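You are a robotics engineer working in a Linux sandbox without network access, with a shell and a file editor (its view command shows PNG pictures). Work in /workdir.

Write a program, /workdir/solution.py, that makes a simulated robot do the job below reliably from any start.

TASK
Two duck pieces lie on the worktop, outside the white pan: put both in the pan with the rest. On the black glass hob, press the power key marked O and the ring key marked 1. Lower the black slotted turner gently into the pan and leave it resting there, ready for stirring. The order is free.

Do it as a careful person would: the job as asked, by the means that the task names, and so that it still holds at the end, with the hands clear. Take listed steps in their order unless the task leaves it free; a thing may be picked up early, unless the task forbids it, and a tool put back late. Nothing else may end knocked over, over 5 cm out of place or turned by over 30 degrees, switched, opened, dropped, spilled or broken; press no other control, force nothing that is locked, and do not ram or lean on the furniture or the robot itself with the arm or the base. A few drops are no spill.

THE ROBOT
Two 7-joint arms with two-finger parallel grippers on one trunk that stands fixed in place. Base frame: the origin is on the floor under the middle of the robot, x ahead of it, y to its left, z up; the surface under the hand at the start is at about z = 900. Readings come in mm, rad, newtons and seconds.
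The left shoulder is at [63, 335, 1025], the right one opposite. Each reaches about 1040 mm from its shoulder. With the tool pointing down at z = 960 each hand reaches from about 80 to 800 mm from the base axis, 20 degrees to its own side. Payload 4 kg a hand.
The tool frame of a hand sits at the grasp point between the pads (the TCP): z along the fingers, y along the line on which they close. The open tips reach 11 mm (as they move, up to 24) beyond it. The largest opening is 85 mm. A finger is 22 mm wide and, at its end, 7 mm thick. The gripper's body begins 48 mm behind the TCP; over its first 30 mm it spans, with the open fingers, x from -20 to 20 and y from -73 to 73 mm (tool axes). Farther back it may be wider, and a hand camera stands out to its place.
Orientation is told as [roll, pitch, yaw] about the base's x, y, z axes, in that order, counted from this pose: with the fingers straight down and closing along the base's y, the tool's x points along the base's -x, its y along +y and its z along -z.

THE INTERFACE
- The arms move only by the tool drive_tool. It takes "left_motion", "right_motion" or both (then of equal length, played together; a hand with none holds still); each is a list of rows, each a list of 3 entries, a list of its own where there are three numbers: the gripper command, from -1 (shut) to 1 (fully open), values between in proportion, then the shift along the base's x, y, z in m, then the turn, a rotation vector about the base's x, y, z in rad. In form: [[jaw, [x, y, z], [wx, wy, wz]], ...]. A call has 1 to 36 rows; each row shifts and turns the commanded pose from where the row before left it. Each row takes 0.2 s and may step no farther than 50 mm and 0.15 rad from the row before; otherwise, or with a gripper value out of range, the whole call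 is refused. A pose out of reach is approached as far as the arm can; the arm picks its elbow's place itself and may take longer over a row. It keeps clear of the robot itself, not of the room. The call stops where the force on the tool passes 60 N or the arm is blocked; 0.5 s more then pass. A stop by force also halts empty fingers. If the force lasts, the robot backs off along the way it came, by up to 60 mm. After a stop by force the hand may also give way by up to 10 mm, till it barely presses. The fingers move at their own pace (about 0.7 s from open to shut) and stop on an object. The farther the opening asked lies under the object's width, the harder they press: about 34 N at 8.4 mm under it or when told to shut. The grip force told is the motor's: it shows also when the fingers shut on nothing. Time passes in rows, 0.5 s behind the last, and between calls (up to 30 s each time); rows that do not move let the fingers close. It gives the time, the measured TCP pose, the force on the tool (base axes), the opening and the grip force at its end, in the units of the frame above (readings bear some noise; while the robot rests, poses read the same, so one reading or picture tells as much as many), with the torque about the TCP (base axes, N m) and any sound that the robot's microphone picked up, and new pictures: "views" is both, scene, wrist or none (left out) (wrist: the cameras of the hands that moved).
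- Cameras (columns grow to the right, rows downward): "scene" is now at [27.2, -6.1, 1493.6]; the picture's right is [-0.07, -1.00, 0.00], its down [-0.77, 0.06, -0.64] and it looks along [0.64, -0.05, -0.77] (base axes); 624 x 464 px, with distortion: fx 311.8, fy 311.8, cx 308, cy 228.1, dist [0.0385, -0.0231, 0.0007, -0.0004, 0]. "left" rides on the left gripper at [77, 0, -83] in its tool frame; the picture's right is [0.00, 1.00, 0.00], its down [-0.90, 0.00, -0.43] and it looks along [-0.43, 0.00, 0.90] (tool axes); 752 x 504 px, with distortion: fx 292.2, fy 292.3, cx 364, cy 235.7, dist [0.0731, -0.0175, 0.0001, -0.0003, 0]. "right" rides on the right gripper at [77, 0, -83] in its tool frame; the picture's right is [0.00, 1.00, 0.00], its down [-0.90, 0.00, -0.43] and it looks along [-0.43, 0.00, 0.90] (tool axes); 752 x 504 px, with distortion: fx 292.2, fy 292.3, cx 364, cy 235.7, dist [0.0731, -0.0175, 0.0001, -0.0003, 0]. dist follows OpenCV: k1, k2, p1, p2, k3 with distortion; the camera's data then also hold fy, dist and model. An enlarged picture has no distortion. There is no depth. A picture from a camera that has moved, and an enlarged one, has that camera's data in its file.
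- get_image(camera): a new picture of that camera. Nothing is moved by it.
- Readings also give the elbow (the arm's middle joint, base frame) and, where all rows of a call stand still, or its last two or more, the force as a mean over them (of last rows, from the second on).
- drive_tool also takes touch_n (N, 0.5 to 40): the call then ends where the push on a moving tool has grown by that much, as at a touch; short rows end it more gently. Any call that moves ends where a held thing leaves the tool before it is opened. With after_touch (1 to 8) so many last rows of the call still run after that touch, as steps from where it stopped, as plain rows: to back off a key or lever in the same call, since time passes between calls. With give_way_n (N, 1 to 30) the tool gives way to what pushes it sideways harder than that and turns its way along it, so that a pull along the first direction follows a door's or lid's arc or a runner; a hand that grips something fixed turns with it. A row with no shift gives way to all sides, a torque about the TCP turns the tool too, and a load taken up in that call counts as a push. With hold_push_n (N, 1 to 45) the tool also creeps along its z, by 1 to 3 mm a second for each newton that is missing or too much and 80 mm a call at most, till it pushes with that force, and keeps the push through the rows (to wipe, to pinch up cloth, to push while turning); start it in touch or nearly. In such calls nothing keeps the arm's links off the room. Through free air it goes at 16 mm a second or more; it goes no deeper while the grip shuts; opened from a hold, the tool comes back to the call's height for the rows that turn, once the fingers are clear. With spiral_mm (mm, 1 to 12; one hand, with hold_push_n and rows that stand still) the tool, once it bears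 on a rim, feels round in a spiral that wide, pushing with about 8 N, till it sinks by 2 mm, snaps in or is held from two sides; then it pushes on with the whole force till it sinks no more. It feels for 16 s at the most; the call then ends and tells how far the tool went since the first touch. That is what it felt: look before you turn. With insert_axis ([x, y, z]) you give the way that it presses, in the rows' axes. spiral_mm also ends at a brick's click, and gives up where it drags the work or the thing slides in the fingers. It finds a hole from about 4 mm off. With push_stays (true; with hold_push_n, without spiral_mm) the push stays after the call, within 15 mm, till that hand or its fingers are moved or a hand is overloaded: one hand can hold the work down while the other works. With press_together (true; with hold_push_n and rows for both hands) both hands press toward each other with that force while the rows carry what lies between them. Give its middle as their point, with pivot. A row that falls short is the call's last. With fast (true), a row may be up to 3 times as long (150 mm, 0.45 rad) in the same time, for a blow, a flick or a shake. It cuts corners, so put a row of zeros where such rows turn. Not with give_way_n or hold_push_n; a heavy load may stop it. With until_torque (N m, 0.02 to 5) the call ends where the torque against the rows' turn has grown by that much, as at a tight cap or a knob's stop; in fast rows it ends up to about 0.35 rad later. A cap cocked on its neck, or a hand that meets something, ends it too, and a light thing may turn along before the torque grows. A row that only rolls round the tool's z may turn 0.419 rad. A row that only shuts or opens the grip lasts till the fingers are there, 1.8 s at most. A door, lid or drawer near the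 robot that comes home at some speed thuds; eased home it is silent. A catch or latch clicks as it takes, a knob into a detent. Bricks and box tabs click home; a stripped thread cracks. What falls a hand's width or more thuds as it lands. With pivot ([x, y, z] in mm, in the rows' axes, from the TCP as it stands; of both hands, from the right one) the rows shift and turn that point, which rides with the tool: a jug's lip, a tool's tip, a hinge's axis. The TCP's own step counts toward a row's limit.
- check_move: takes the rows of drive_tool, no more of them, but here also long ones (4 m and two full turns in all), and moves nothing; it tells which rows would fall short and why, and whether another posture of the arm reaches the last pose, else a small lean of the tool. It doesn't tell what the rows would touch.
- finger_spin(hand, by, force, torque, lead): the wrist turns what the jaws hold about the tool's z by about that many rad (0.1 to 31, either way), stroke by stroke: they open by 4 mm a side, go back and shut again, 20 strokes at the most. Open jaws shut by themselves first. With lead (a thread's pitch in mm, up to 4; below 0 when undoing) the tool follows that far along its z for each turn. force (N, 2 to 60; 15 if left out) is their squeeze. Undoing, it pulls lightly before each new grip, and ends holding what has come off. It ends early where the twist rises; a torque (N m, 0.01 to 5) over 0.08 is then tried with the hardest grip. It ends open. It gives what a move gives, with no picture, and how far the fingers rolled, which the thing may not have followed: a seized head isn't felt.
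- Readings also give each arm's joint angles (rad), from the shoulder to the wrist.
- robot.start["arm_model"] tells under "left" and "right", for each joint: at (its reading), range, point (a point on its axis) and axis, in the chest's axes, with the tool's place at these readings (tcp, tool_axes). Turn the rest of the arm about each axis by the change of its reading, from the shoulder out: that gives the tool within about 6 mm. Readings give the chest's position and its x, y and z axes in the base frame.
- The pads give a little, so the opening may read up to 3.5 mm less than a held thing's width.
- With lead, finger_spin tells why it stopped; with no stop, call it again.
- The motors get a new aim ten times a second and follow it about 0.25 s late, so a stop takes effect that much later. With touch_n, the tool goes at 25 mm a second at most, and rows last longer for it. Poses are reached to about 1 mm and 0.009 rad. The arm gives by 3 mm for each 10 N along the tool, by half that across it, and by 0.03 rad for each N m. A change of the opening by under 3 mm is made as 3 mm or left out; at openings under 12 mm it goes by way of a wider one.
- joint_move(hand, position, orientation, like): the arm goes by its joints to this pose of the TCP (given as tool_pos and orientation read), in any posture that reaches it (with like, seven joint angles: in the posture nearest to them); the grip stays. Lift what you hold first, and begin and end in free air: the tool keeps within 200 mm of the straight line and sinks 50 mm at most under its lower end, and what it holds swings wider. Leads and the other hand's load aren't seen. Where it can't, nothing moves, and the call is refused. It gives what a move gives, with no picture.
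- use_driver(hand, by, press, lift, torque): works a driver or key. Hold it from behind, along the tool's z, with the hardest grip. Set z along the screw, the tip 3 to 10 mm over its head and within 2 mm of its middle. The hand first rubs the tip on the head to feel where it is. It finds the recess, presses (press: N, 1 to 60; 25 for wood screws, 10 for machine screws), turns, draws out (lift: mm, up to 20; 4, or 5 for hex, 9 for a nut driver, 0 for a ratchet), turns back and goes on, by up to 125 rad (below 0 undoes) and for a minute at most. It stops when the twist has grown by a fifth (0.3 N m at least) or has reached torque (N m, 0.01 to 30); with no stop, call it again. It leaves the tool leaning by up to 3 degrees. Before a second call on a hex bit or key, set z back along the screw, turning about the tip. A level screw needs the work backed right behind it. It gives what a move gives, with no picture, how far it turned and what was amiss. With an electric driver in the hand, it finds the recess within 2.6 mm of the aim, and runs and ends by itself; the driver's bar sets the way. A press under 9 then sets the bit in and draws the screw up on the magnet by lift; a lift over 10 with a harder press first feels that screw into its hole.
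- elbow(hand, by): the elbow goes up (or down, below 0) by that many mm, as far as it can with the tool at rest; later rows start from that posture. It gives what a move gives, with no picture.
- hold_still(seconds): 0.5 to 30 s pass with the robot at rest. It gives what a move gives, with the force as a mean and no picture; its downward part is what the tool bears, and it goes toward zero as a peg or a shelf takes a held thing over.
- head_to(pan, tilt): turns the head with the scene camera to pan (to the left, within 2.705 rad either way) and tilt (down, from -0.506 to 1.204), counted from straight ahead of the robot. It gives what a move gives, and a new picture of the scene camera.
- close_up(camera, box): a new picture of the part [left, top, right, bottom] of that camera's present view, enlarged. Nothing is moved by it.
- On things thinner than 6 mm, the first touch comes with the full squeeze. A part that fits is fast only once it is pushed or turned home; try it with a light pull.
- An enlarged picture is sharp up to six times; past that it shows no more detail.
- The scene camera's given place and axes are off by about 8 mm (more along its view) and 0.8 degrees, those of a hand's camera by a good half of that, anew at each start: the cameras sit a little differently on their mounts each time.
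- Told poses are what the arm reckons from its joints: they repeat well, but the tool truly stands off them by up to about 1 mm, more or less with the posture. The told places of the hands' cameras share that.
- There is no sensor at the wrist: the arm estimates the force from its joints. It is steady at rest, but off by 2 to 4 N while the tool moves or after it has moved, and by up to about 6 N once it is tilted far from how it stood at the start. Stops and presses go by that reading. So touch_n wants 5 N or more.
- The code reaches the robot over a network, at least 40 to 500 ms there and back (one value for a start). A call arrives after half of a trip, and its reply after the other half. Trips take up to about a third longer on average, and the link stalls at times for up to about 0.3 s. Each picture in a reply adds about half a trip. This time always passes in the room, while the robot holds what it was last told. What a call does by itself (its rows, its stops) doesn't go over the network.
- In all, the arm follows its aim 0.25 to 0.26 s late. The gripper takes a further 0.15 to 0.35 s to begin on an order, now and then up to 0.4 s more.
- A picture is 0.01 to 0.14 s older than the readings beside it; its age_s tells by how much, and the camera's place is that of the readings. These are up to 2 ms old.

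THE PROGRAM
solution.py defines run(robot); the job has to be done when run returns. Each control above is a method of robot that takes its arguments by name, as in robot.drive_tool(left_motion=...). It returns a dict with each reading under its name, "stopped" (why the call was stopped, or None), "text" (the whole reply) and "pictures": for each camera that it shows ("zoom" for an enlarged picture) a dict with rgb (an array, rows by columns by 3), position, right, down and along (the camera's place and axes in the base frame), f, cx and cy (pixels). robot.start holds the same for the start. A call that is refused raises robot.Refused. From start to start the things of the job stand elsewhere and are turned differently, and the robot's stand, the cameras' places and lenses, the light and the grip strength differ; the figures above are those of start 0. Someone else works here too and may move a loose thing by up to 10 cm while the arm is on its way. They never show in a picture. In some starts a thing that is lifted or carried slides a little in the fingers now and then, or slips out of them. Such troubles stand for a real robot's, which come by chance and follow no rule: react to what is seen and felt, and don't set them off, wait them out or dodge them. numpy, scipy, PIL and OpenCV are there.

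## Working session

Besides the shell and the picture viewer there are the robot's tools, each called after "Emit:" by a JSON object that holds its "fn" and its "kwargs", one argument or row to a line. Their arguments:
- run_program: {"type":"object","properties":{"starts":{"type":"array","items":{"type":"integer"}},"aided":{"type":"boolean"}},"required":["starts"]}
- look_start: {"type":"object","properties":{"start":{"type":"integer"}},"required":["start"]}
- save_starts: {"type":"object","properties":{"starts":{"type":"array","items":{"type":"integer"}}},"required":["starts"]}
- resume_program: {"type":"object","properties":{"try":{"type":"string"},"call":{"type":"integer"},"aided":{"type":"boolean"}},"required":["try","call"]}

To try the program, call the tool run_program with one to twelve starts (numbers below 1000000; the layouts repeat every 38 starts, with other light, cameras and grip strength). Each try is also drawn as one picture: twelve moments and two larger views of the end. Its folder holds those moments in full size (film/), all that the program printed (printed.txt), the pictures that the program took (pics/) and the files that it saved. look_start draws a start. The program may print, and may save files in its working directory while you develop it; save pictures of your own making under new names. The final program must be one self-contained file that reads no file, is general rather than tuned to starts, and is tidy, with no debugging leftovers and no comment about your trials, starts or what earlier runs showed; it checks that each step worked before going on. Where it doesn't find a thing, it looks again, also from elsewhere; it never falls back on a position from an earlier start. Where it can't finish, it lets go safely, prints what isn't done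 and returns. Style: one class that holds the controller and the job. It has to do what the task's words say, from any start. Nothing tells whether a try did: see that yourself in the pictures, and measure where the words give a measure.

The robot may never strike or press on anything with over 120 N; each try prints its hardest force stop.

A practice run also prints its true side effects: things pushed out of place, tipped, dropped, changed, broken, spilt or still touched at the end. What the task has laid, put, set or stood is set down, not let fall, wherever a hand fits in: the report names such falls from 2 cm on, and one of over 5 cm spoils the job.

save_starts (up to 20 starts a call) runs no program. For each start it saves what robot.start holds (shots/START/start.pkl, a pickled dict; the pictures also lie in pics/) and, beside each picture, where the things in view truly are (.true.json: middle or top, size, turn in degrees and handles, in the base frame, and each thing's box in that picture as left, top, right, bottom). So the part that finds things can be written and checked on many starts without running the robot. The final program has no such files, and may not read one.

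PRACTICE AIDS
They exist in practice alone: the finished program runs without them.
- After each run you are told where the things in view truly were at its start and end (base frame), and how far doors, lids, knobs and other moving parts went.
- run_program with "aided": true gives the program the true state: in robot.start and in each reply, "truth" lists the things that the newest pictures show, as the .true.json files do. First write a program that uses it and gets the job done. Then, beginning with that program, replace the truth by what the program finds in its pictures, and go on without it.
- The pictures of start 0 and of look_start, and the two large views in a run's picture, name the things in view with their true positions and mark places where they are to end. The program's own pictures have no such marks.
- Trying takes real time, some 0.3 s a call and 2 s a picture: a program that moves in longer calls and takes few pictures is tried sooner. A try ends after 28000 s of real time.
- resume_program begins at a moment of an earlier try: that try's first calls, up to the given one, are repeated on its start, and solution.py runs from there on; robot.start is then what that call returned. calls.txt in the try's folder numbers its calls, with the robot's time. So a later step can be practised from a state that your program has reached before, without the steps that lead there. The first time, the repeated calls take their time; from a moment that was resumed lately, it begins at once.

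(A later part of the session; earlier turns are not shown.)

View /workdir/dev/m0.png

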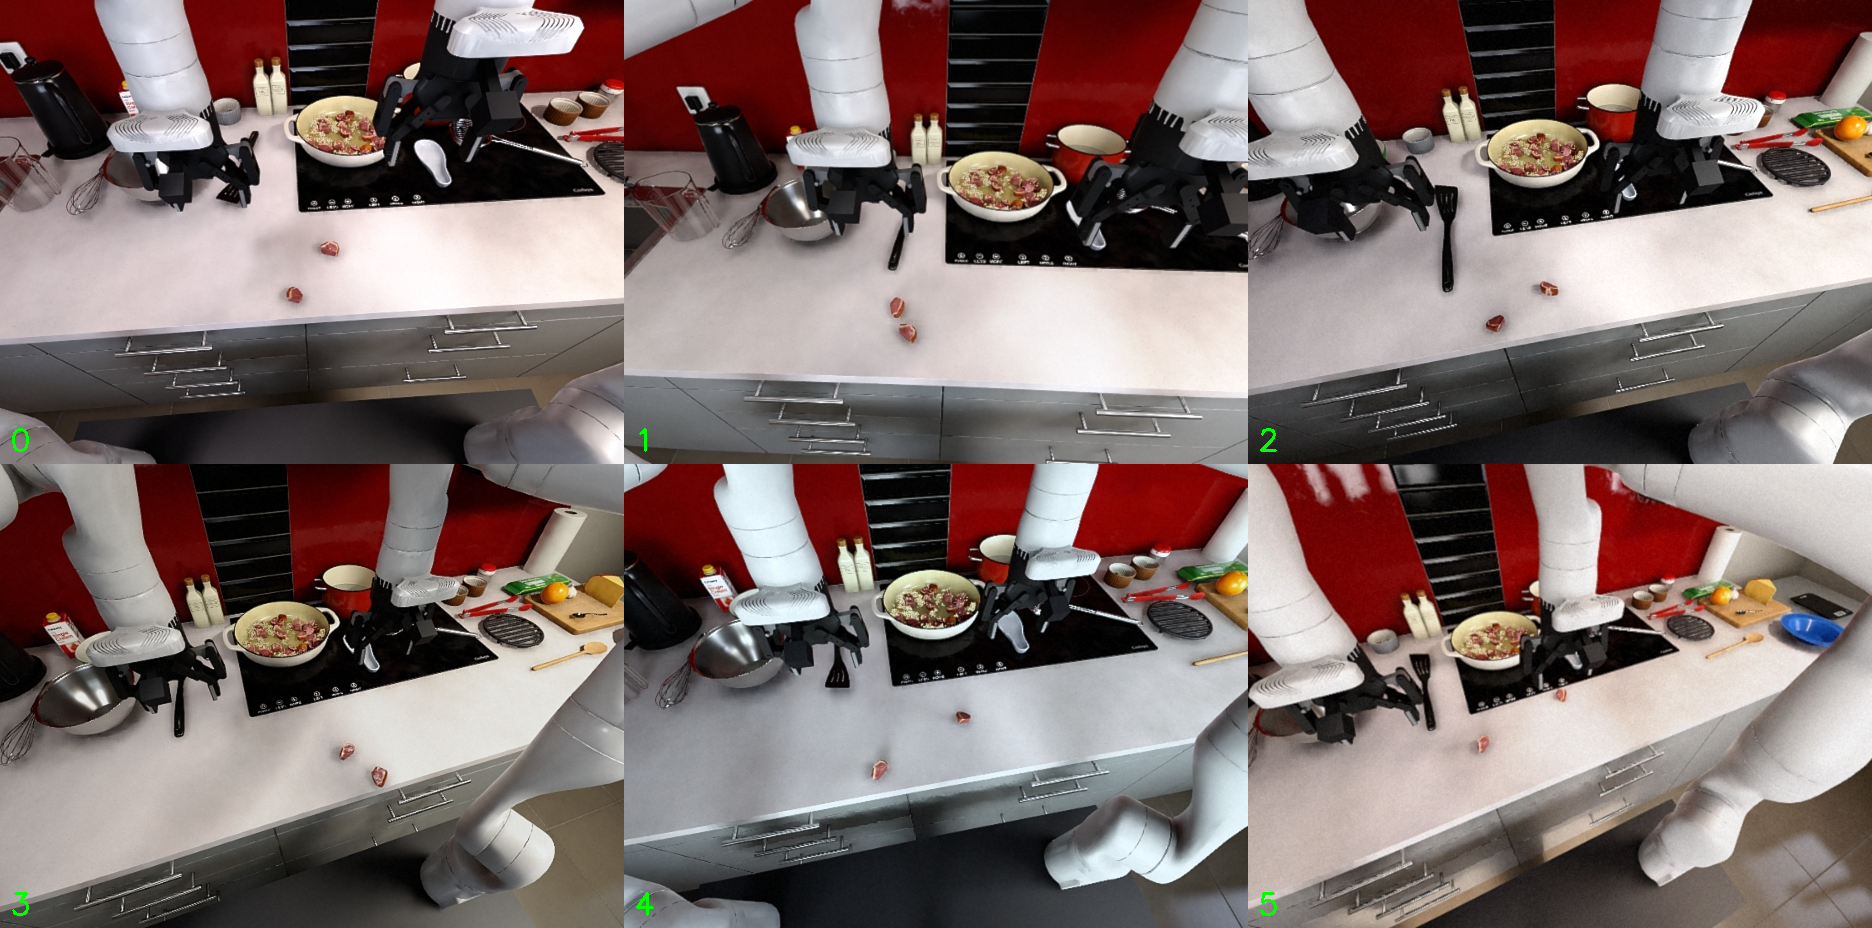

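```bash
cd /workdir && cat > dev/tab.py <<'E'
import json,pickle
for s in range(38):
    th={}
    for c in ['scene','left','right']:
        for t in json.load(open(f'shots/{s}/pics/000_{c}.true.json'))['things']:
            th[(t['name'],tuple(t['centre']))]=t
    o=f'{s:2d} '
    for k in sorted(th):
        t=th[k]; c=[int(v) for v in t['centre'][:2]]
        if k[0]=='duck piece' and t['foot_top_z'][0]<903: o+=f' duck{c}'
        if k[0]=='hob power key': o+=f' pw{c}'
        if k[0]=='slotted turner': o+=f' tur{c} {t["yaw"]} {t["tilt"]} {t["foot_top_z"]}'
    print(o)
E
python3 dev/tab.py; cat shots/*/pics/*.true.json | grep -o '"name": "[^"]*"' | sort | uniq -c
```

```text
 0  duck[324, 19] duck[424, -65] pw[574, -40] tur[733, 147] 170.0 0 [900.0, 932.0]
 1  duck[359, 72] duck[417, 100] pw[574, -40] tur[691, 109] -6.0 0 [900.0, 932.0]
 2  duck[315, 53] duck[373, -64] pw[574, 10] tur[576, 157] 3.0 0 [900.0, 932.0]
 3  duck[250, -244] duck[326, -200] pw[524, -40] tur[658, 167] -2.0 0 [900.0, 932.0]
 4  duck[274, 45] duck[373, -157] pw[524, -40] tur[660, 140] -178.0 0 [900.0, 932.0]
 5  duck[432, -17] duck[509, -271] pw[574, -40] tur[703, 103] 1.0 0 [900.0, 932.0]
 6  duck[275, -142] duck[302, 122] pw[524, -40] tur[665, 96] -7.0 0 [900.0, 932.0]
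 7  duck[251, -73] duck[339, -312] pw[524, -90] tur[592, 131] -173.0 0 [900.0, 932.0]
 8  duck[303, -69] duck[466, 27] pw[524, -40] tur[701, 119] -1.0 0 [900.0, 932.0]
 9  duck[296, -130] duck[494, 16] pw[524, -40] tur[640, 130] 12.0 0 [900.0, 932.0]
10  duck[391, -273] duck[472, 304] pw[574, 10] tur[804, 157] -175.0 0 [900.0, 932.0]
11  duck[437, 102] duck[460, -185] pw[524, 10] tur[681, 224] 178.0 0 [900.0, 932.0]
12  duck[263, -159] duck[332, -29] pw[524, -90] tur[572, 113] 7.0 0 [900.0, 932.0]
13  duck[247, -74] duck[328, -219] pw[524, -40] tur[568, 148] 18.0 0 [900.0, 932.0]
14  duck[267, 287] duck[473, -237] pw[524, 10] tur[703, 202] 179.0 0 [900.0, 932.0]
15  duck[291, -22] duck[441, -302] pw[524, -90] tur[658, 117] -2.0 0 [900.0, 932.0]
16  duck[368, -16] duck[448, -199] pw[524, -90] tur[658, 117] -2.0 0 [900.0, 932.0]
17  duck[396, -3] duck[446, 172] pw[524, 10] tur[658, 217] -2.0 0 [900.0, 932.0]
18  duck[372, -46] duck[387, -124] pw[574, -40] tur[762, 148] 167.0 0 [900.0, 932.0]
19  duck[250, -230] duck[434, 4] pw[524, 10] tur[606, 166] 4.0 0 [900.0, 932.0]
20  duck[338, -288] duck[348, 46] pw[524, 10] tur[687, 218] -178.0 0 [900.0, 932.0]
21  duck[339, 135] duck[394, -225] pw[524, 10] tur[641, 170] 16.0 0 [900.0, 932.0]
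22  duck[250, -127] duck[385, 74] pw[524, -90] tur[695, 104] 17.0 0 [900.0, 932.0]
23  duck[268, -104] duck[400, 145] pw[524, 10] tur[695, 203] 176.0 0 [900.0, 932.0]
24  duck[293, 42] duck[365, 250] pw[524, 10] tur[577, 204] -14.0 0 [900.0, 932.0]
25  duck[264, -39] duck[385, 63] pw[524, -90] tur[632, 120] -4.0 0 [900.0, 932.0]
26  duck[283, 27] duck[387, 4] pw[524, 10] tur[529, 240] -2.0 0 [900.0, 932.0]
27  duck[318, -281] duck[323, 80] pw[524, -40] tur[679, 174] -177.0 0 [900.0, 932.0]
28  duck[268, -183] duck[367, 22] pw[524, -90] tur[688, 123] -2.0 0 [900.0, 932.0]
29  duck[283, 111] duck[286, -57] pw[524, -40] tur[687, 186] 5.0 0 [900.0, 932.0]
30  duck[362, -274] duck[367, -180] pw[574, -40] tur[627, 189] -177.0 0 [900.0, 932.0]
31  duck[308, 66] duck[469, -90] pw[524, 10] tur[658, 217] -2.0 0 [900.0, 932.0]
32  duck[349, -247] duck[455, 56] pw[524, -90] tur[690, 77] 165.0 0 [900.0, 932.0]
33  duck[325, -125] duck[414, 3] pw[524, -40] tur[643, 89] -5.0 0 [900.0, 932.0]
34  duck[358, 161] duck[453, -109] pw[524, -40] tur[706, 175] -3.0 0 [900.0, 932.0]
35  duck[280, 63] duck[374, 269] pw[524, -40] tur[658, 167] -2.0 0 [900.0, 932.0]
36  duck[375, 220] duck[429, -203] pw[524, -90] tur[746, 40] 177.0 0 [900.0, 932.0]
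37  duck[420, 61] duck[450, 276] pw[524, 10] tur[658, 217] -2.0 0 [900.0, 932.0]
    636 "name": "duck piece"
    114 "name": "hob power key"
    114 "name": "left zone key"
    114 "name": "middle zone key"
    114 "name": "minus key"
    114 "name": "plus key"
    111 "name": "right zone key"
    114 "name": "shallow casserole pan"
    114 "name": "slotted turner"
     66 "name": "spoon rest"
     48 "name": "steel mixing bowl"
      6 "name": "top drawer unit drawer"
```

View /workdir/dev/m6.png

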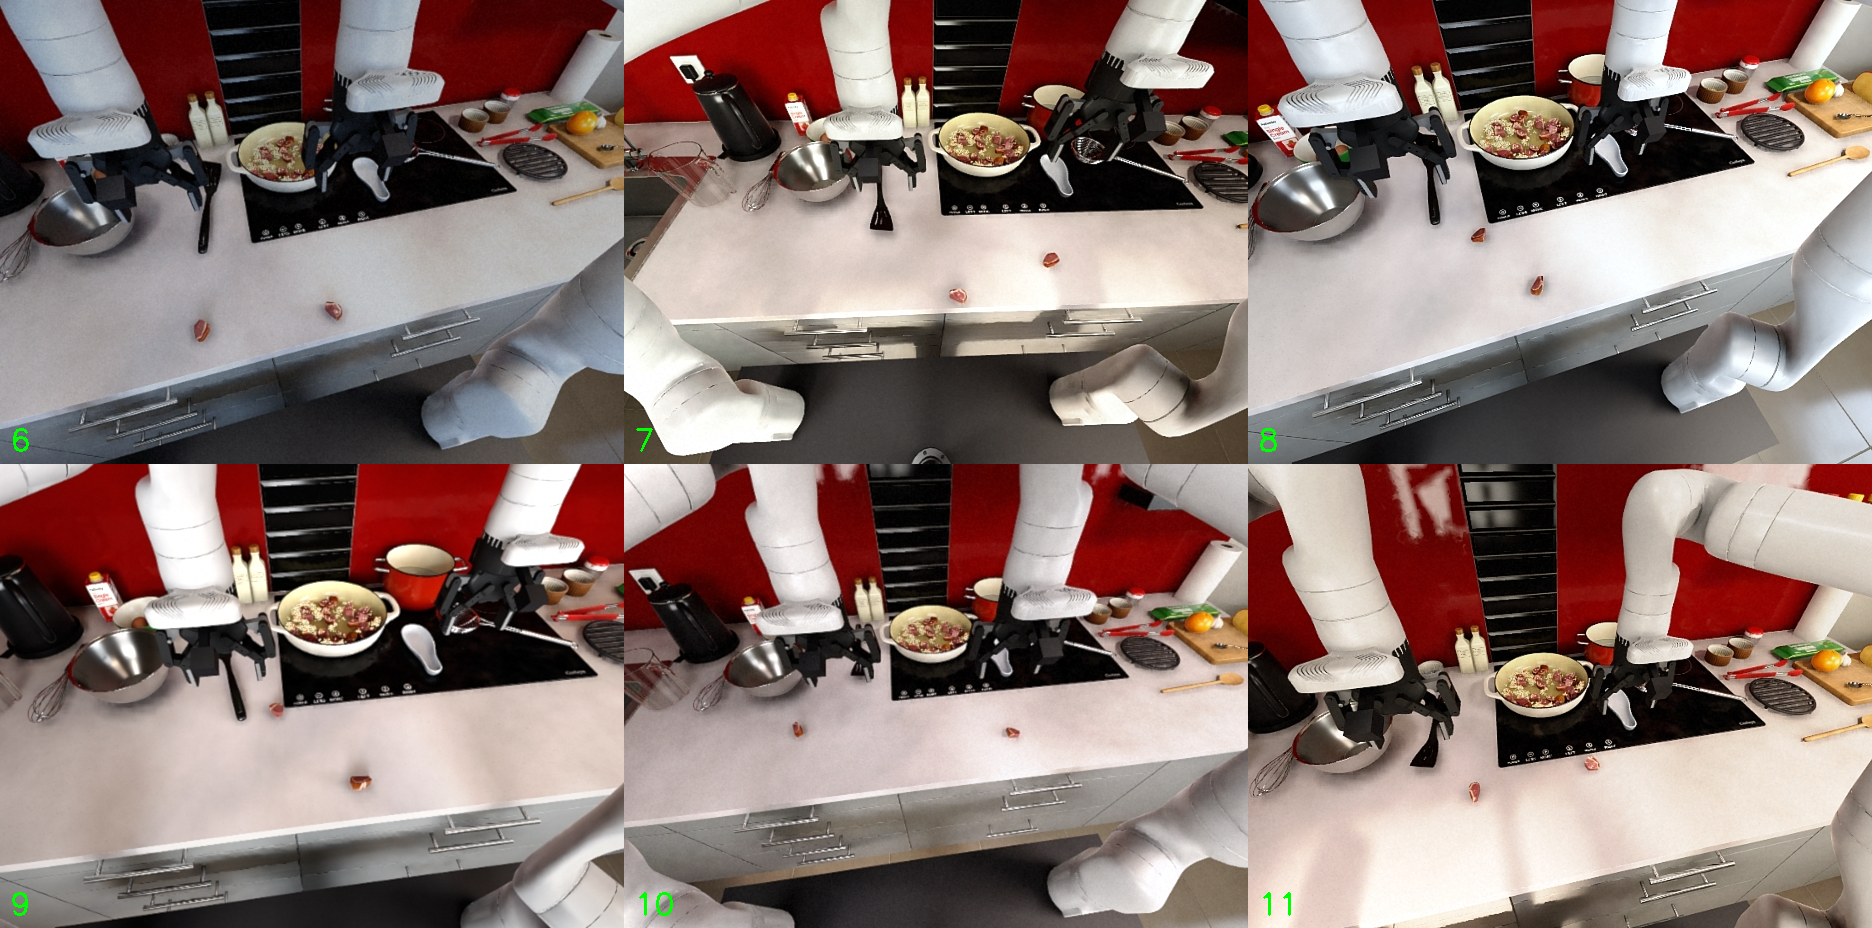

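```bash
cd /workdir && cat > dev/base.py <<'E'
import numpy as np, pickle
from scipy.spatial.transform import Rotation as Rot
R0=np.diag([-1.,1,-1])
def ori(yaw=0,pitch=0,roll=0): return Rot.from_euler('xyz',[roll,pitch,yaw]).as_matrix()@R0
class B:
    def __init__(s,robot):
        s.r=robot; s.last=dict(robot.start); s.jaw={'left':1.,'right':1.}; s.n=0
    def up(s,o):
        s.last.update(o); return o
    def pose(s,h):
        return np.array(s.last[h+'_tool_pos']), Rot.from_euler('xyz',s.last[h+'_orientation']).as_matrix()@R0
    def rows(s,h,p,R=None,step=40,n=None):
        p0,Ra=s.pose(h); R=Ra if R is None else R
        d=np.array(p)-p0; w=Rot.from_matrix(R@Ra.T).as_rotvec()
        n=n or int(max(1,np.ceil(np.linalg.norm(d)/step),np.ceil(np.linalg.norm(w)/.13)))
        return [[s.jaw[h],list(d/n/1000),list(w/n)]]*n
    def go(s,h,p,R=None,step=40,**k):
        o=s.up(s.r.drive_tool(**{h+'_motion':s.rows(h,p,R,step)},**k))
        print('go',h,np.round(p),'->',o[h+'_tool_pos'],o[h+'_orientation'],o[h+'_ft_force'],o['stopped'],o[h+'_joint angles'])
        return o
    def grip(s,h,j,n=1):
        s.jaw[h]=j
        o=s.up(s.r.drive_tool(**{h+'_motion':[[j,[0,0,0],[0,0,0]]]*n}))
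        print('grip',h,j,o[h+'_grip_width'],o[h+'_gripper_force'],o[h+'_ft_force'])
        return o
E
cat dev/base.py > solution.py; cat >> solution.py <<'E'
def run(robot):
    b=B(robot)
    b.go('left',[280,430,1180],ori())
    b.go('right',[280,-430,1180],ori())
    o=robot.head_to(pan=0,tilt=0.85); print(o['text'])
    robot.close_up(camera='scene',box=[270,170,410,240])
    robot.close_up(camera='scene',box=[260,80,400,185])
    robot.close_up(camera='scene',box=[130,90,290,220])
    o=b.go('right',[540,-130,1000],ori(),views='wrist'); print(o['text'])
    robot.close_up(camera='right',box=[200,150,560,350])
    b.go('right',[600,-158,1120],ori())
    b.go('right',[740,-158,1100],ori(0,-0.2),views='wrist')
    robot.close_up(camera='right',box=[190,100,560,400])
    b.go('right',[280,-430,1180],ori())
    b.go('left',[620,147,1120],ori(),views='wrist')
    b.go('left',[720,147,1060],ori(),views='wrist')
    b.go('left',[690,60,1060],ori(np.pi/2),views='wrist')
    b.go('left',[500,100,1100],ori())
    for h in ['left','right']:
        for tgt in [[800,157,915],[850,157,915],[835,-158,940],[760,-80,980]]:
            p0,_=b.pose(h)
            o=robot.check_move(**{h+'_motion':[[1,list((np.array(tgt)-p0)/1000),[0,0,0]]]})
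            print(h,tgt,o['text'], {k:v for k,v in o.items() if k!='text'})
E
```

```text
(no output)
```

Emit:
{"fn": "run_program", "kwargs": {
  "starts": [0],
  "aided": true
}}

```text
start 0: the program ran to its end; ended at 33 s after 24 calls; force stops 0; side effects: none; picture: runs/003_start0/film.png
truly, at the start (base frame, mm): duck piece middle [424.0, -65.0, 914.0], turned -74.0 degrees; shallow casserole pan middle [836.0, -158.0, 934.0], turned -90.0 degrees; duck piece middle [324.0, 19.0, 912.0], turned 102.0 degrees; hob power key middle [574.0, -40.0, 905.0], slid to -0.0 (shut 0.0, open 2.0); left zone key middle [574.0, -190.0, 905.0], slid to -0.0 (shut 0.0, open 2.0); slotted turner middle [733.0, 147.0, 916.0], turned 170.0 degrees; minus key middle [574.0, -85.0, 905.0], slid to -0.0 (shut 0.0, open 2.0); plus key middle [574.0, -125.0, 905.0], slid to -0.0 (shut 0.0, open 2.0); middle zone key middle [574.0, -245.0, 905.0], slid to -0.0 (shut 0.0, open 2.0); right zone key middle [574.0, -300.0, 905.0], slid to -0.0 (shut 0.0, open 2.0); steel mixing bowl middle [665.0, 350.0, 950.0], turned -90.0 degrees
truly, at the end (base frame, mm): duck piece middle [424.0, -65.0, 914.0], turned -74.0 degrees; shallow casserole pan middle [836.0, -158.0, 934.0], turned -90.0 degrees; duck piece middle [324.0, 19.0, 912.0], turned 102.0 degrees; hob power key middle [574.0, -40.0, 905.0], slid to -0.0 (shut 0.0, open 2.0); left zone key middle [574.0, -190.0, 905.0], slid to -0.0 (shut 0.0, open 2.0); slotted turner middle [733.0, 147.0, 916.0], turned 170.0 degrees; minus key middle [574.0, -85.0, 905.0], slid to -0.0 (shut 0.0, open 2.0); plus key middle [574.0, -125.0, 905.0], slid to -0.0 (shut 0.0, open 2.0); steel mixing bowl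 middle [665.0, 350.0, 950.0], turned -90.0 degrees; duck piece middle [764.0, -55.0, 924.0], turned -90.0 degrees; duck piece middle [734.0, -93.0, 924.0], turned -90.0 degrees; duck piece middle [756.0, -91.0, 920.0], turned -90.0 degrees; duck piece middle [771.0, -82.0, 920.0], turned -90.0 degrees; duck piece middle [795.0, -45.0, 925.0], turned -90.0 degrees; top drawer unit drawer middle [590.0, 300.0, 777.0], slid to 0.0 (shut 0.0, open 635.0); duck piece middle [751.0, -154.0, 919.0], turned -90.0 degrees
truly, parts that move: hob power key slides from 0 (shut) to 2 (open) mm: -0 at the start, -0 to -0 on the way, -0 at the end; left zone key slides from 0 (shut) to 2 (open) mm: -0 at the start, -0 to -0 on the way, -0 at the end; minus key slides from 0 (shut) to 2 (open) mm: -0 at the start, -0 to -0 on the way, -0 at the end; plus key slides from 0 (shut) to 2 (open) mm: -0 at the start, -0 to -0 on the way, -0 at the end; middle zone key slides from 0 (shut) to 2 (open) mm: -0 at the start, -0 to -0 on the way, -0 at the end; right zone key slides from 0 (shut) to 2 (open) mm: -0 at the start, -0 to -0 on the way, -0 at the end; top drawer unit drawer slides from 0 (shut) to 635 (open) mm: 0 at the start, 0 to 0 on the way, 0 at the end
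, 914.0], 'size': [36.0, 30.0, 29.0], 'yaw': -74.0, 'tilt': 0, 'foot_top_z': [900.0, 929.0]}, {'name': 'shallow casserole pan', 'centre': [836.0, -158.0, 934.0], 'size': [374.0, 305.0, 58.0], 'yaw': -90.0, 'tilt': 0, 'foot_top_z': [905.0, 963.0], 'handles': [[843.0, -337.0, 958.0], [827.0, 22.0, 958.0]]}, {'name': 'duck piece', 'centre': [324.0, 19.0, 912.0], 'size': [31.0, 39.0, 25.0], 'yaw': 102.0, 'tilt': 0, 'foot_top_z': [900.0, 925.0]}, {'name': 'hob power key', 'centre': [574.0, -40.0, 905.0], 'handles': [[574.0, -40.0, 907.0]], 'moves': 'slides', 'axis': [0.0, 0.0, -1.0], 'now': -0.0, 'shut_open': [0.0, 2.0]}, {'name': 'left zone key', 'centre': [574.0, -190.0, 905.0], 'handles': [[574.0, -190.0, 907.0]], 'moves': 'slides', 'axis': [0.0, 0.0, -1.0], 'now': -0.0, 'shut_open': [0.0, 2.0]}, {'name': 'slotted turner', 'centre': [733.0, 147.0, 916.0], 'size': [336.0, 62.0, 32.0], 'yaw': 170.0, 'tilt': 0, 'foot_top_z': [900.0, 932.0]}, {'name': 'minus key', 'centre': [574.0, -85.0, 905.0], 'handles': [[574.0, -85.0, 907.0]], 'moves': 'slides', 'axis': [0.0, 0.0, -1.0], 'now': -0.0, 'shut_open': [0.0, 2.0]}, {'name': 'plus key', 'centre': [574.0, -125.0, 905.0], 'handles': [[574.0, -125.0, 907.0]], 'moves': 'slides', 'axis': [0.0, 0.0, -1.0], 'now': -0.0, 'shut_open': [0.0, 2.0]}, {'name': 'steel mixing bowl', 'centre': [665.0, 350.0, 950.0], 'size': [210.0, 207.0, 100.0], 'yaw': -90.0, 'tilt': 0, 'foot_top_z': [900.0, 1000.0]}, {'name': 'duck piece', 'centre': [764.0, -55.0, 924.0], 'size': [30.0, 31.0, 28.0], 'yaw': -90.0, 'tilt': 5, 'foot_top_z': [908.0, 939.0]}, {'name': 'duck piece', 'centre': [734.0, -93.0, 924.0], 'size': [25.0, 32.0, 28.0], 'yaw': -90.0, 'tilt': 0, 'foot_top_z': [910.0, 938.0]}, {'name': 'duck piece', 'centre': [756.0, -91.0, 920.0], 'size': [33.0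, 23.0, 21.0], 'yaw': -90.0, 'tilt': 0, 'foot_top_z': [910.0, 931.0]}, {'name': 'duck piece', 'centre': [771.0, -82.0, 920.0], 'size': [41.0, 31.0, 21.0], 'yaw': -90.0, 'tilt': 0, 'foot_top_z': [910.0, 931.0]}, {'name': 'duck piece', 'centre': [795.0, -45.0, 925.0], 'size': [26.0, 27.0, 30.0], 'yaw': -90.0, 'tilt': 0, 'foot_top_z': [910.0, 940.0]}, {'name': 'top drawer unit drawer', 'centre': [590.0, 300.0, 777.0], 'handles': [[272.0, 300.0, 797.0]], 'moves': 'slides', 'axis': [-1.0, 0.0, 0.0], 'now': 0.0, 'shut_open': [0.0, 635.0]}, {'name': 'duck piece', 'centre': [751.0, -154.0, 919.0], 'size': [30.0, 38.0, 19.0], 'yaw': -90.0, 'tilt': 0, 'foot_top_z': [910.0, 929.0]}], 'pictures': {}}
```

```bash
cd /workdir && ls runs runs/003_start0 runs/003_start0/pics && cut -c1-420 runs/003_start0/printed.txt | head -90
```

```text
runs:
003_start0

runs/003_start0:
calls.txt
film
film.png
pics
printed.txt
solution.py

runs/003_start0/pics:
000_left.json
000_left.png
000_right.json
000_right.png
000_scene.json
000_scene.png
004_scene.json
004_scene.png
005_zoom.json
005_zoom.png
006_zoom.json
006_zoom.png
007_zoom.json
007_zoom.png
008_right.json
008_right.png
010_zoom.json
010_zoom.png
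012_right.json
012_right.png
014_zoom.json
014_zoom.png
016_left.json
016_left.png
018_left.json
018_left.png
019_left.json
019_left.png
go left [ 280  430 1180] -> [279.3, 430.1, 1179.9] [-0.005, 0.0, 0.0] [1.3, 0.5, -0.7] None [0.958, -0.396, 0.845, 1.597, 0.295, 1.803, 3.06]
go right [ 280 -430 1180] -> [280.5, -429.1, 1179.9] [0.0, 0.0, 0.0] [1.3, 1.7, -0.8] None [0.962, -0.391, 0.843, 1.597, 0.297, 1.803, 3.054]
time: 7.1
left_tool_pos: [279.4, 430.5, 1180.1]
left_orientation: [0.0, 0.0, 0.002]
left_ft_force: [-0.5, 0.2, -0.1]
left_torque: [0.08, 0.07, 0.28]
left_grip_width: 85.2
left_gripper_force: 0.2
left_joint angles: [0.953, -0.393, 0.84, 1.599, 0.297, 1.803, 3.06]
left_elbow: [-24.9, 462.0, 1415.0]
right_tool_pos: [280.4, -429.0, 1179.8]
right_orientation: [0.001, 0.0, 0.0]
right_ft_force: [1.1, 1.2, -0.7]
right_torque: [-0.5, -0.02, 0.05]
right_grip_width: 85.2
right_gripper_force: 0.0
right_joint angles: [0.962, -0.391, 0.843, 1.597, 0.297, 1.803, 3.054]
right_elbow: [-22.9, -462.2, 1416.0]
chest position: [-0.0, 0.1, 1024.8]
chest axes: [[1.0, 0.0, 0.0], [0.0, 1.0, 0.0], [0.0, 0.0, 1.0]]
head pan, tilt: [0.0, 0.85]
go right [ 540 -130 1000] -> [539.8, -131.6, 1000.5] [0.0, 0.002, 0.0] [0.1, 0.9, -0.1] None [2.941, -0.745, 2.032, 1.309, 0.656, 1.47, 2.288]
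time: 12.6
left_tool_pos: [279.5, 430.3, 1180.2]
left_orientation: [0.0, 0.0, 0.002]
left_ft_force: [0.5, 0.5, 0.0]
left_torque: [0.09, 0.04, 0.02]
left_grip_width: 85.2
left_gripper_force: 0.0
left_joint angles: [0.953, -0.393, 0.84, 1.597, 0.297, 1.803, 3.06]
left_elbow: [-24.9, 462.0, 1415.0]
right_tool_pos: [539.8, -131.6, 1000.5]
right_orientation: [0.0, 0.002, 0.0]
right_ft_force: [0.1, 0.9, -0.1]
right_torque: [-0.3, -0.09, -0.01]
right_grip_width: 85.2
right_gripper_force: 0.0
right_joint angles: [2.941, -0.745, 2.032, 1.309, 0.656, 1.47, 2.288]
right_elbow: [339.0, -371.9, 1338.2]
right joints allow a turn about the tool's z of: [5.411, -1.047]
chest position: [-0.0, 0.1, 1024.8]
chest axes: [[1.0, 0.0, 0.0], [0.0, 1.0, 0.0], [0.0, 0.0, 1.0]]
head pan, tilt: [0.0, 0.85]
go right [ 600 -158 1120] -> [599.3, -158.3, 1118.8] [0.0, -0.002, 0.002] [-1.1, 1.6, 1.3] None [3.06, -0.909, 1.649, 0.703, 1.058, 2.012, 2.431]
go right [ 740 -158 1100] -> [602.0, -157.8, 1118.6] [0.0, -0.011, 0.0] [0.9, 0.1, 1.1] None [3.061, -0.944, 1.532, 0.705, 1.166, 2.047, 2.405]
go right [ 280 -430 1180] -> [279.0, -430.2, 1179.5] [0.007, -0.004, 0.0] [-0.7, -0.6, 0.8] None [1.517, -0.705, 0.78, 1.599, 0.529, 2.019, 2.524]
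go left [ 620  147 1120] -> [601.3, 162.9, 1122.8] [0.002, -0.002, -0.003] [-0.2, -0.7, -0.9] None [3.061, -0.927, 1.581, 0.681, 1.126, 2.049, 2.438]
go left [ 720  147 1060] -> [605.6, 162.9, 1120.3] [-0.009, -0.004, -0.003] [-0.3, 1.4, -0.7] None [3.061, -0.934, 1.58, 0.672, 1.129, 2.042, 2.447]
go left [ 690   60 1060] -> [606.7, 160.6, 1116.4] [-0.007, -0.009, 0.061] [1.0, 0.1, -0.2] None [3.06, -0.955, 1.525, 0.689, 1.178, 2.049, 2.36]
go left [ 500  100 1100] -> [499.9, 101.0, 1100.3] [0.005, 0.0, 0.0] [0.2, 0.5, -1.1] None [2.985, -0.805, 1.613, 1.133, 0.846, 1.845, 2.08]
left [800, 157, 915] left hand would fall short: row 1 (row 1: joint 1 at its end (1 is at the shoulder); short by 210.0 mm and 0.0 rad; no clear posture reaches the last pose from here; it does with the tool turned by [0.0, -0.524, 0.0] rad about the base axes) {'stopped': None, 'left hand would fall short': 'row 1 (row 1: joint 1 at its end (1 is at the shoulder); short by 210.0 mm and 0.0 rad; no clear posture rea
left [850, 157, 915] left hand would fall short: row 1 (row 1: joint 1 at its end (1 is at the shoulder); short by 277.0 mm and 0.017 rad; no clear posture reaches the last pose from here; it does with the tool turned by [0.0, -0.524, 0.0] rad about the base axes) {'stopped': None, 'left hand would fall short': 'row 1 (row 1: joint 1 at its end (1 is at the shoulder); short by 277.0 mm and 0.017 rad; no clear posture
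left [835, -158, 940] left hand would fall short: row 1 (row 1: joint 1 at its end (1 is at the shoulder); short by 419.0 mm and 0.017 rad; no clear posture reaches the last pose from here) {'stopped': None, 'left hand would fall short': 'row 1 (row 1: joint 1 at its end (1 is at the shoulder); short by 419.0 mm and 0.017 rad; no clear posture reaches the last pose from here)', 'truth': [{'name': 'duck piece', 'centr
left [760, -80, 980] left hand would fall short: row 1 (row 1: joint 1 at its end (1 is at the shoulder); short by 304.0 mm and 0.017 rad; no clear posture reaches the last pose from here) {'stopped': None, 'left hand would fall short': 'row 1 (row 1: joint 1 at its end (1 is at the shoulder); short by 304.0 mm and 0.017 rad; no clear posture reaches the last pose from here)', 'truth': [{'name': 'duck piece', 'centre
right [800, 157, 915] right hand would fall short: row 1 (row 1: joint 1 at its end (1 is at the shoulder); short by 352.0 mm and 0.0 rad; no clear posture reaches the last pose from here) {'stopped': None, 'right hand would fall short': 'row 1 (row 1: joint 1 at its end (1 is at the shoulder); short by 352.0 mm and 0.0 rad; no clear posture reaches the last pose from here)', 'truth': [{'name': 'duck piece', 'centre'
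right [850, 157, 915] right hand would fall short: row 1 (row 1: joint 1 at its end (1 is at the shoulder); short by 385.0 mm and 0.0 rad; no clear posture reaches the last pose from here) {'stopped': None, 'right hand would fall short': 'row 1 (row 1: joint 1 at its end (1 is at the shoulder); short by 385.0 mm and 0.0 rad; no clear posture reaches the last pose from here)', 'truth': [{'name': 'duck piece', 'centre'
right [835, -158, 940] right hand would fall short: row 1 (row 1: joint 1 at its end (1 is at the shoulder); short by 149.0 mm and 0.0 rad; no clear posture reaches the last pose from here; it does with the tool turned by [0.0, -0.524, 0.0] rad about the base axes) {'stopped': None, 'right hand would fall short': 'row 1 (row 1: joint 1 at its end (1 is at the shoulder); short by 149.0 mm and 0.0 rad; no clear posture
right [760, -80, 980] right hand would fall short: row 1 (row 1: joint 1 at its end (1 is at the shoulder); short by 137.0 mm and 0.0 rad; no clear posture reaches the last pose from here; it does with the tool turned by [0.367, -0.367, 0.0] rad about the base axes) {'stopped': None, 'right hand would fall short': 'row 1 (row 1: joint 1 at its end (1 is at the shoulder); short by 137.0 mm and 0.0 rad; no clear postur
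```

View /workdir/runs/003_start0/film.png

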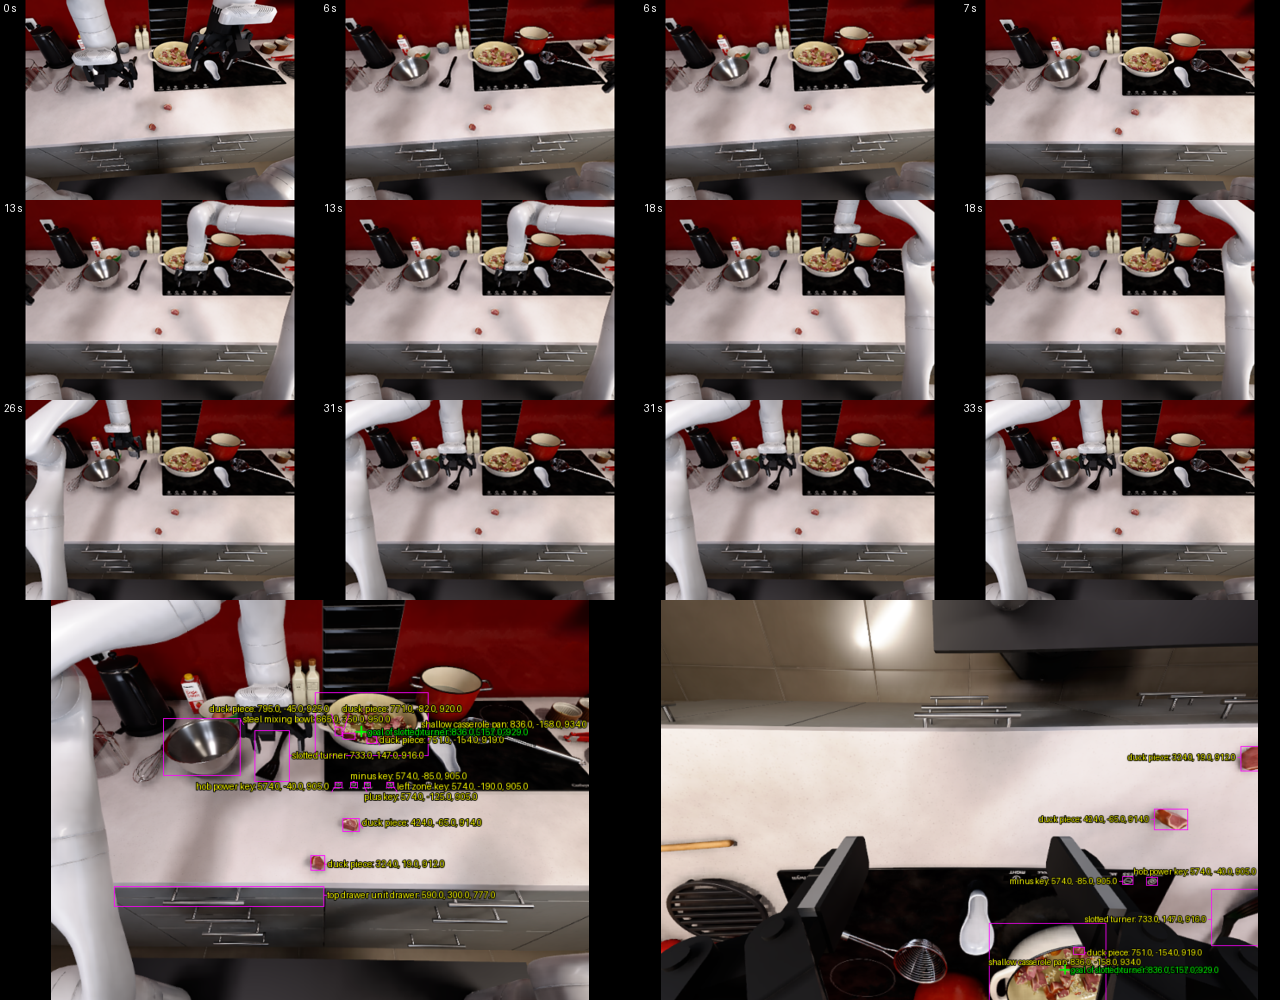

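```bash
cd /workdir && cat > dev/cat.py <<'E'
import sys,cv2,numpy as np
# usage: cat.py out cols width files...
out,cols,w=sys.argv[1],int(sys.argv[2]),int(sys.argv[3])
ims=[cv2.imread(f) for f in sys.argv[4:]]
ims=[cv2.resize(i,(w,int(i.shape[0]*w/i.shape[1])),interpolation=cv2.INTER_AREA if i.shape[1]>w else cv2.INTER_CUBIC) for i in ims]
rows=[]
for k in range(0,len(ims),cols):
    r=ims[k:k+cols]; h=max(i.shape[0] for i in r)
    r=[np.pad(i,((0,h-i.shape[0]),(0,0),(0,0))) for i in r]
    while len(r)<cols: r.append(r[0]*0)
    rows.append(np.hstack(r))
cv2.imwrite(out,np.vstack(rows))
E
P=runs/003_start0/pics; python3 dev/cat.py dev/v.png 2 752 $P/004_scene.png $P/005_zoom.png $P/006_zoom.png $P/007_zoom.png $P/008_right.png $P/010_zoom.png; cat $P/005_zoom.json $P/010_zoom.json; python3 -c "
import cv2
for n in ['005','006','007','010']: print(cv2.imread('$P/'+n+'_zoom.png').shape)"; cat runs/003_start0/calls.txt | cut -c1-200 | head -12
```

```text
{"position": [29.1, 0.1, 1495.8], "right": [0.0005, -1.0, 0.0], "down": [-0.7509, -0.0004, -0.6604], "along": [0.6604, 0.0003, -0.7509], "f": 1393.7, "cx": 169.5, "cy": 332.3, "age_s": 0.048}{"position": [462.8, -130.5, 1083.3], "right": [-0.0001, 1.0, 0.0003], "down": [0.903, -0.0, 0.4296], "along": [0.4296, 0.0003, -0.903], "f": 625.4, "cx": 343.6, "cy": 221.8, "age_s": 0.037}(458, 624, 3)
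(458, 624, 3)
(458, 624, 3)
(503, 752, 3)
1 2.5 s drive_tool
2 5.8 s drive_tool
3 7.1 s head_to
4 7.7 s close_up
5 8.1 s close_up
6 8.6 s close_up
7 12.6 s drive_tool
8 13.1 s close_up
9 16.0 s drive_tool
10 17.9 s drive_tool
11 18.3 s close_up
12 21.6 s drive_tool
```

View /workdir/dev/v.png

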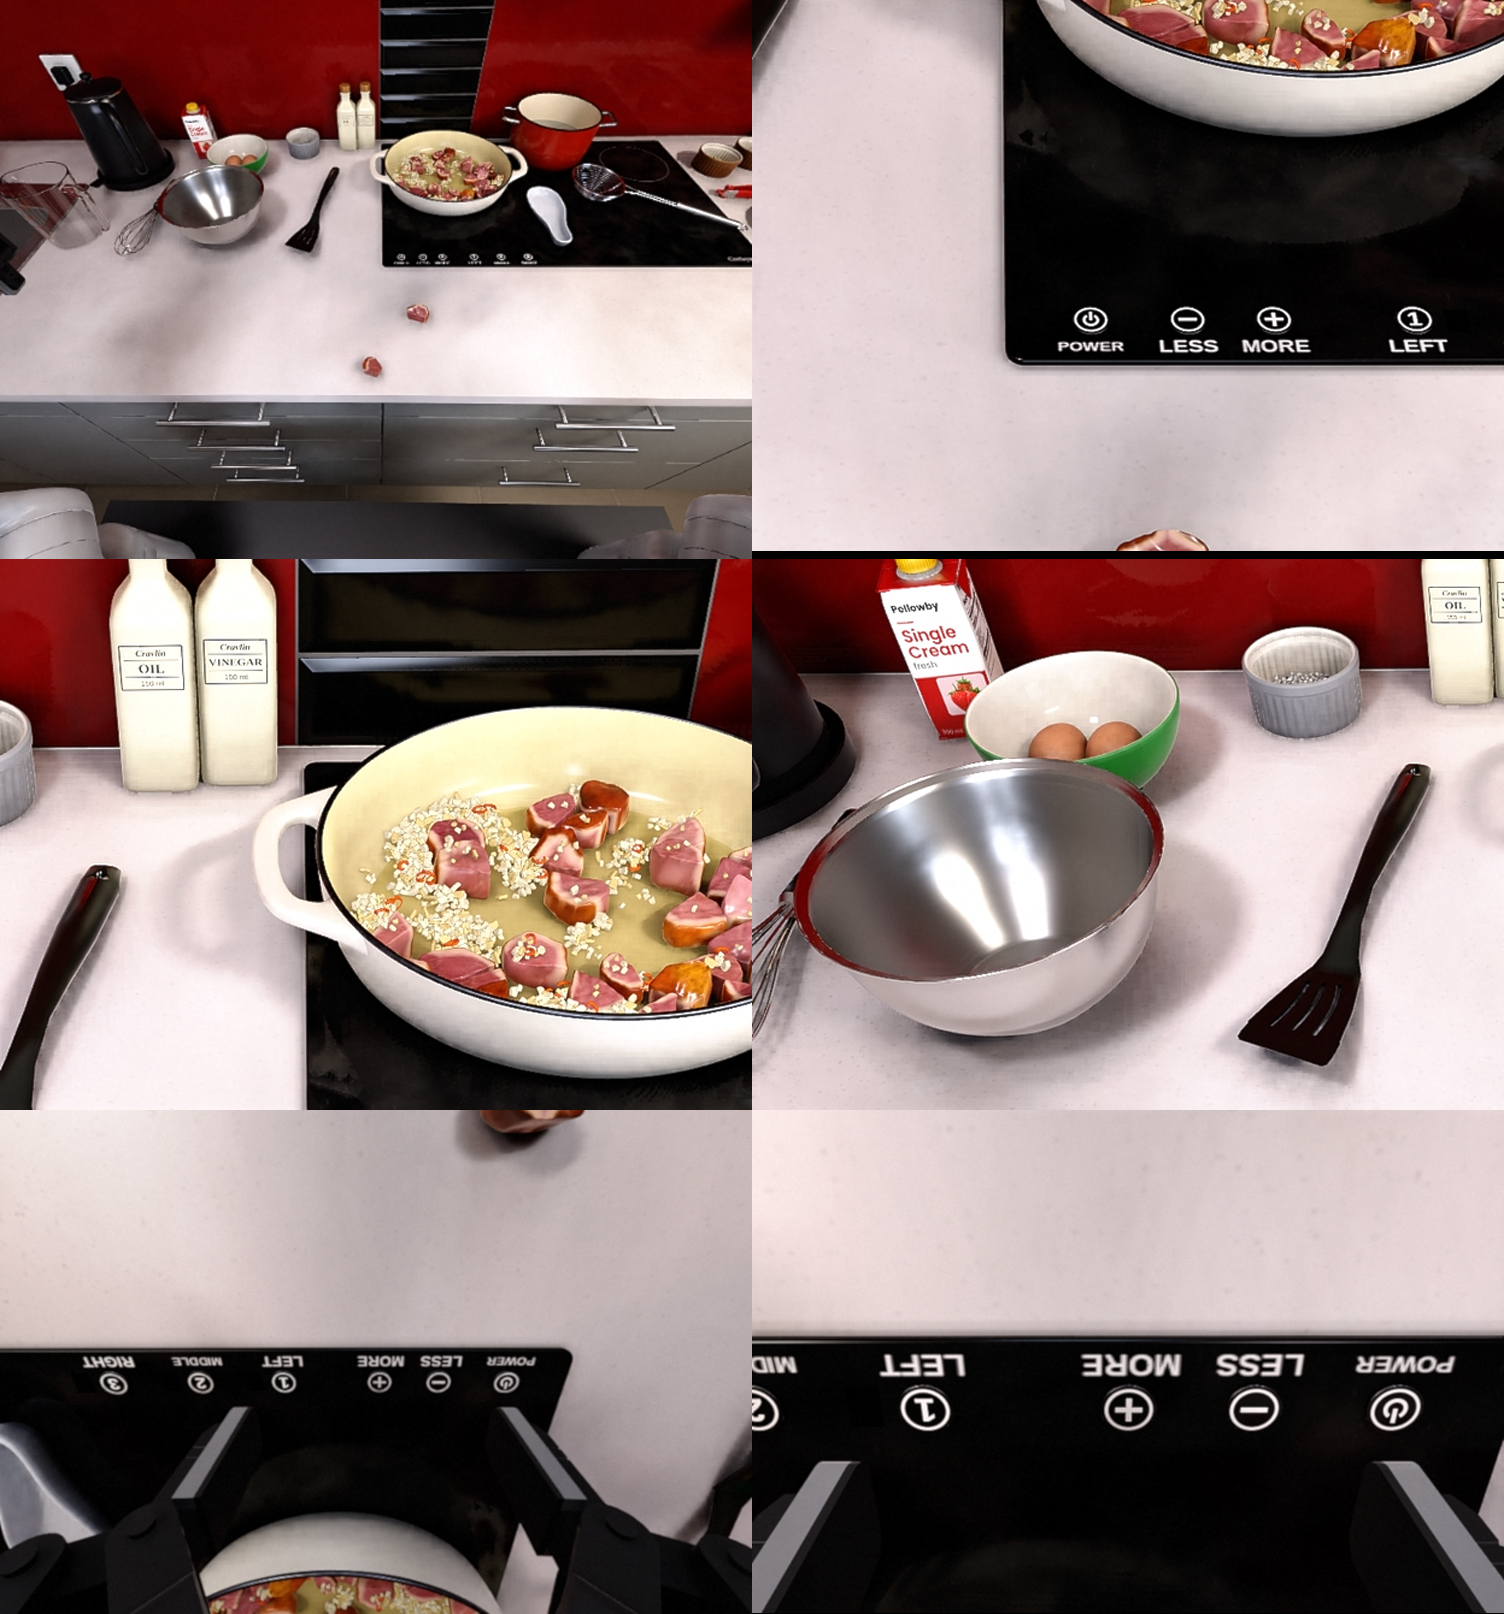

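```bash
cd /workdir && cat >> dev/base.py <<'E'
def lean(head=0,tilt=0,spin=0):
    return Rot.from_euler('ZYZ',[head,-tilt,np.pi+spin]).as_matrix()@R0
class Arm:
    def __init__(s,start,h):
        m=start['arm_model'][h]; c=np.array(start['chest position'])
        s.at=np.array(m['at']); s.rng=np.array(m['range']); s.pt=np.array(m['point'])+c; s.ax=np.array(m['axis']); s.ax/=np.linalg.norm(s.ax,axis=1)[:,None]
        s.tcp=np.array(m['tcp'])+c; s.R=np.array(m['tool_axes']).T
    def fk(s,q):
        R=np.eye(3); t=np.zeros(3); P=[];A=[]
        for i in range(7):
            P.append(R@s.pt[i]+t); A.append(R@s.ax[i])
            Ri=Rot.from_rotvec(s.ax[i]*(q[i]-s.at[i])).as_matrix()
            t=R@(s.pt[i]-Ri@s.pt[i])+t; R=R@Ri
        return R@s.tcp+t,R@s.R,np.array(P),np.array(A)
    def ik(s,p,R,q0,pref=None):
        q=np.array(q0,float); pref=q.copy() if pref is None else np.array(pref)
        for it in range(80):
            pp,RR,P,A=s.fk(q)
            e=np.r_[(p-pp)/300,Rot.from_matrix(R@RR.T).as_rotvec()]
            J=np.vstack([np.cross(A,pp-P).T/300,A.T])
            Ji=J.T@np.linalg.inv(J@J.T+1e-3*np.eye(6))
            dq=Ji@e+((np.eye(7)-Ji@J)@(pref-q)*.2 if it<50 else 0)
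            q=np.clip(q+dq*min(1,.3/max(abs(dq).max(),1e-9)),s.rng[:,0]+.03,s.rng[:,1]-.03)
        return q,np.linalg.norm(e)*300
E
cat dev/base.py > solution.py; cat >> solution.py <<'E'
def run(robot):
    b=B(robot); D=np.radians
    def both(pl,Rl,pr,Rr,n):
        o=b.up(robot.drive_tool(left_motion=b.rows('left',pl,Rl,n=n),right_motion=b.rows('right',pr,Rr,n=n)))
        print('both',[o[h+k] for h in ['left','right'] for k in ['_tool_pos','_joint angles','_elbow']])
    both([450,300,1150],ori(D(90)),[450,-300,1150],ori(D(-90)),14)
    both([470,420,1150],lean(),[470,-420,1150],lean(),14)
    robot.head_to(pan=0,tilt=0.1); robot.head_to(pan=0.9,tilt=0.6); robot.head_to(pan=-0.9,tilt=0.6)
    robot.head_to(pan=0,tilt=0.85)
    # turner at 529,240
    b.go('left',[530,240,1080],lean(0,D(25)),views='wrist')
    robot.close_up(camera='left',box=[170,20,570,480])
    b.go('left',[440,240,1030],lean(0,D(25)),views='wrist')
    b.go('left',[620,240,1030],lean(0,D(25)),views='wrist')
    b.go('left',[530,240,1080],lean(0,D(0)))
    b.go('left',[530,200,1050],lean(D(-90),D(-10)))
    b.go('left',[530,130,960],lean(D(-90),D(-25)),views='wrist')
    robot.close_up(camera='left',box=[76,60,676,260])
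    b.go('left',[530,200,1080],lean(D(-90),D(0)))
    b.go('left',[470,420,1150],lean())
    # pan 785,-108
    b.go('right',[700,-120,1100],lean(D(15),D(30)),views='wrist')
    b.go('right',[770,-108,1080],lean(D(15),D(30)),views='wrist')
    robot.close_up(camera='right',box=[164,60,564,420])
    b.go('right',[500,-70,1050],lean(0,D(15)),views='wrist')
    robot.close_up(camera='right',box=[164,100,564,340])
    b.grip('right',-1)
    for y in [10,-140]:
        b.go('right',[524,y,945],lean(0,0),views='wrist')
        o=b.up(robot.drive_tool(right_motion=[[-1,[0,0,-.002],[0,0,0]]]*12,touch_n=6)); print(o['text'].split('right_tool')[0][:200],o['right_tool_pos'],o['right_ft_force'],o['stopped'],[k for k in o if 'left' not in k and 'right' not in k])
        for i in range(5):
            print([(t['name'],t['now']) for t in o.get('truth',[]) if 'key' in t['name']])
            o=b.up(robot.drive_tool(right_motion=[[-1,[0,0,-.001],[0,0,0]]]+[[-1,[0,0,0],[0,0,0]]]*2,views='wrist' if i==4 else 'none')); print(o['right_tool_pos'],o['right_ft_force'],o['stopped'],[(k,o[k]) for k in o if 'sound' in k])
        b.go('right',[524,y,990],lean(0,0))
        b.go('right',[470,-250,1100],lean(0,0))
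        robot.close_up(camera='scene',box=[290,215,450,260])
        b.go('right',[524,-100,1000],lean(0,0))
    b.go('right',[470,-420,1150],lean(),views='scene')
    for p in [[250,-244,1030],[250,-244,940],[300,-244,1030],[700,-150,1050],[267,287,1030],[267,287,950],[400,0,1050],[470,-420,1150]]:
        b.go('right',p,lean(0,D(20) if p[0]>600 else 0))
E
```

```text
(no output)
```

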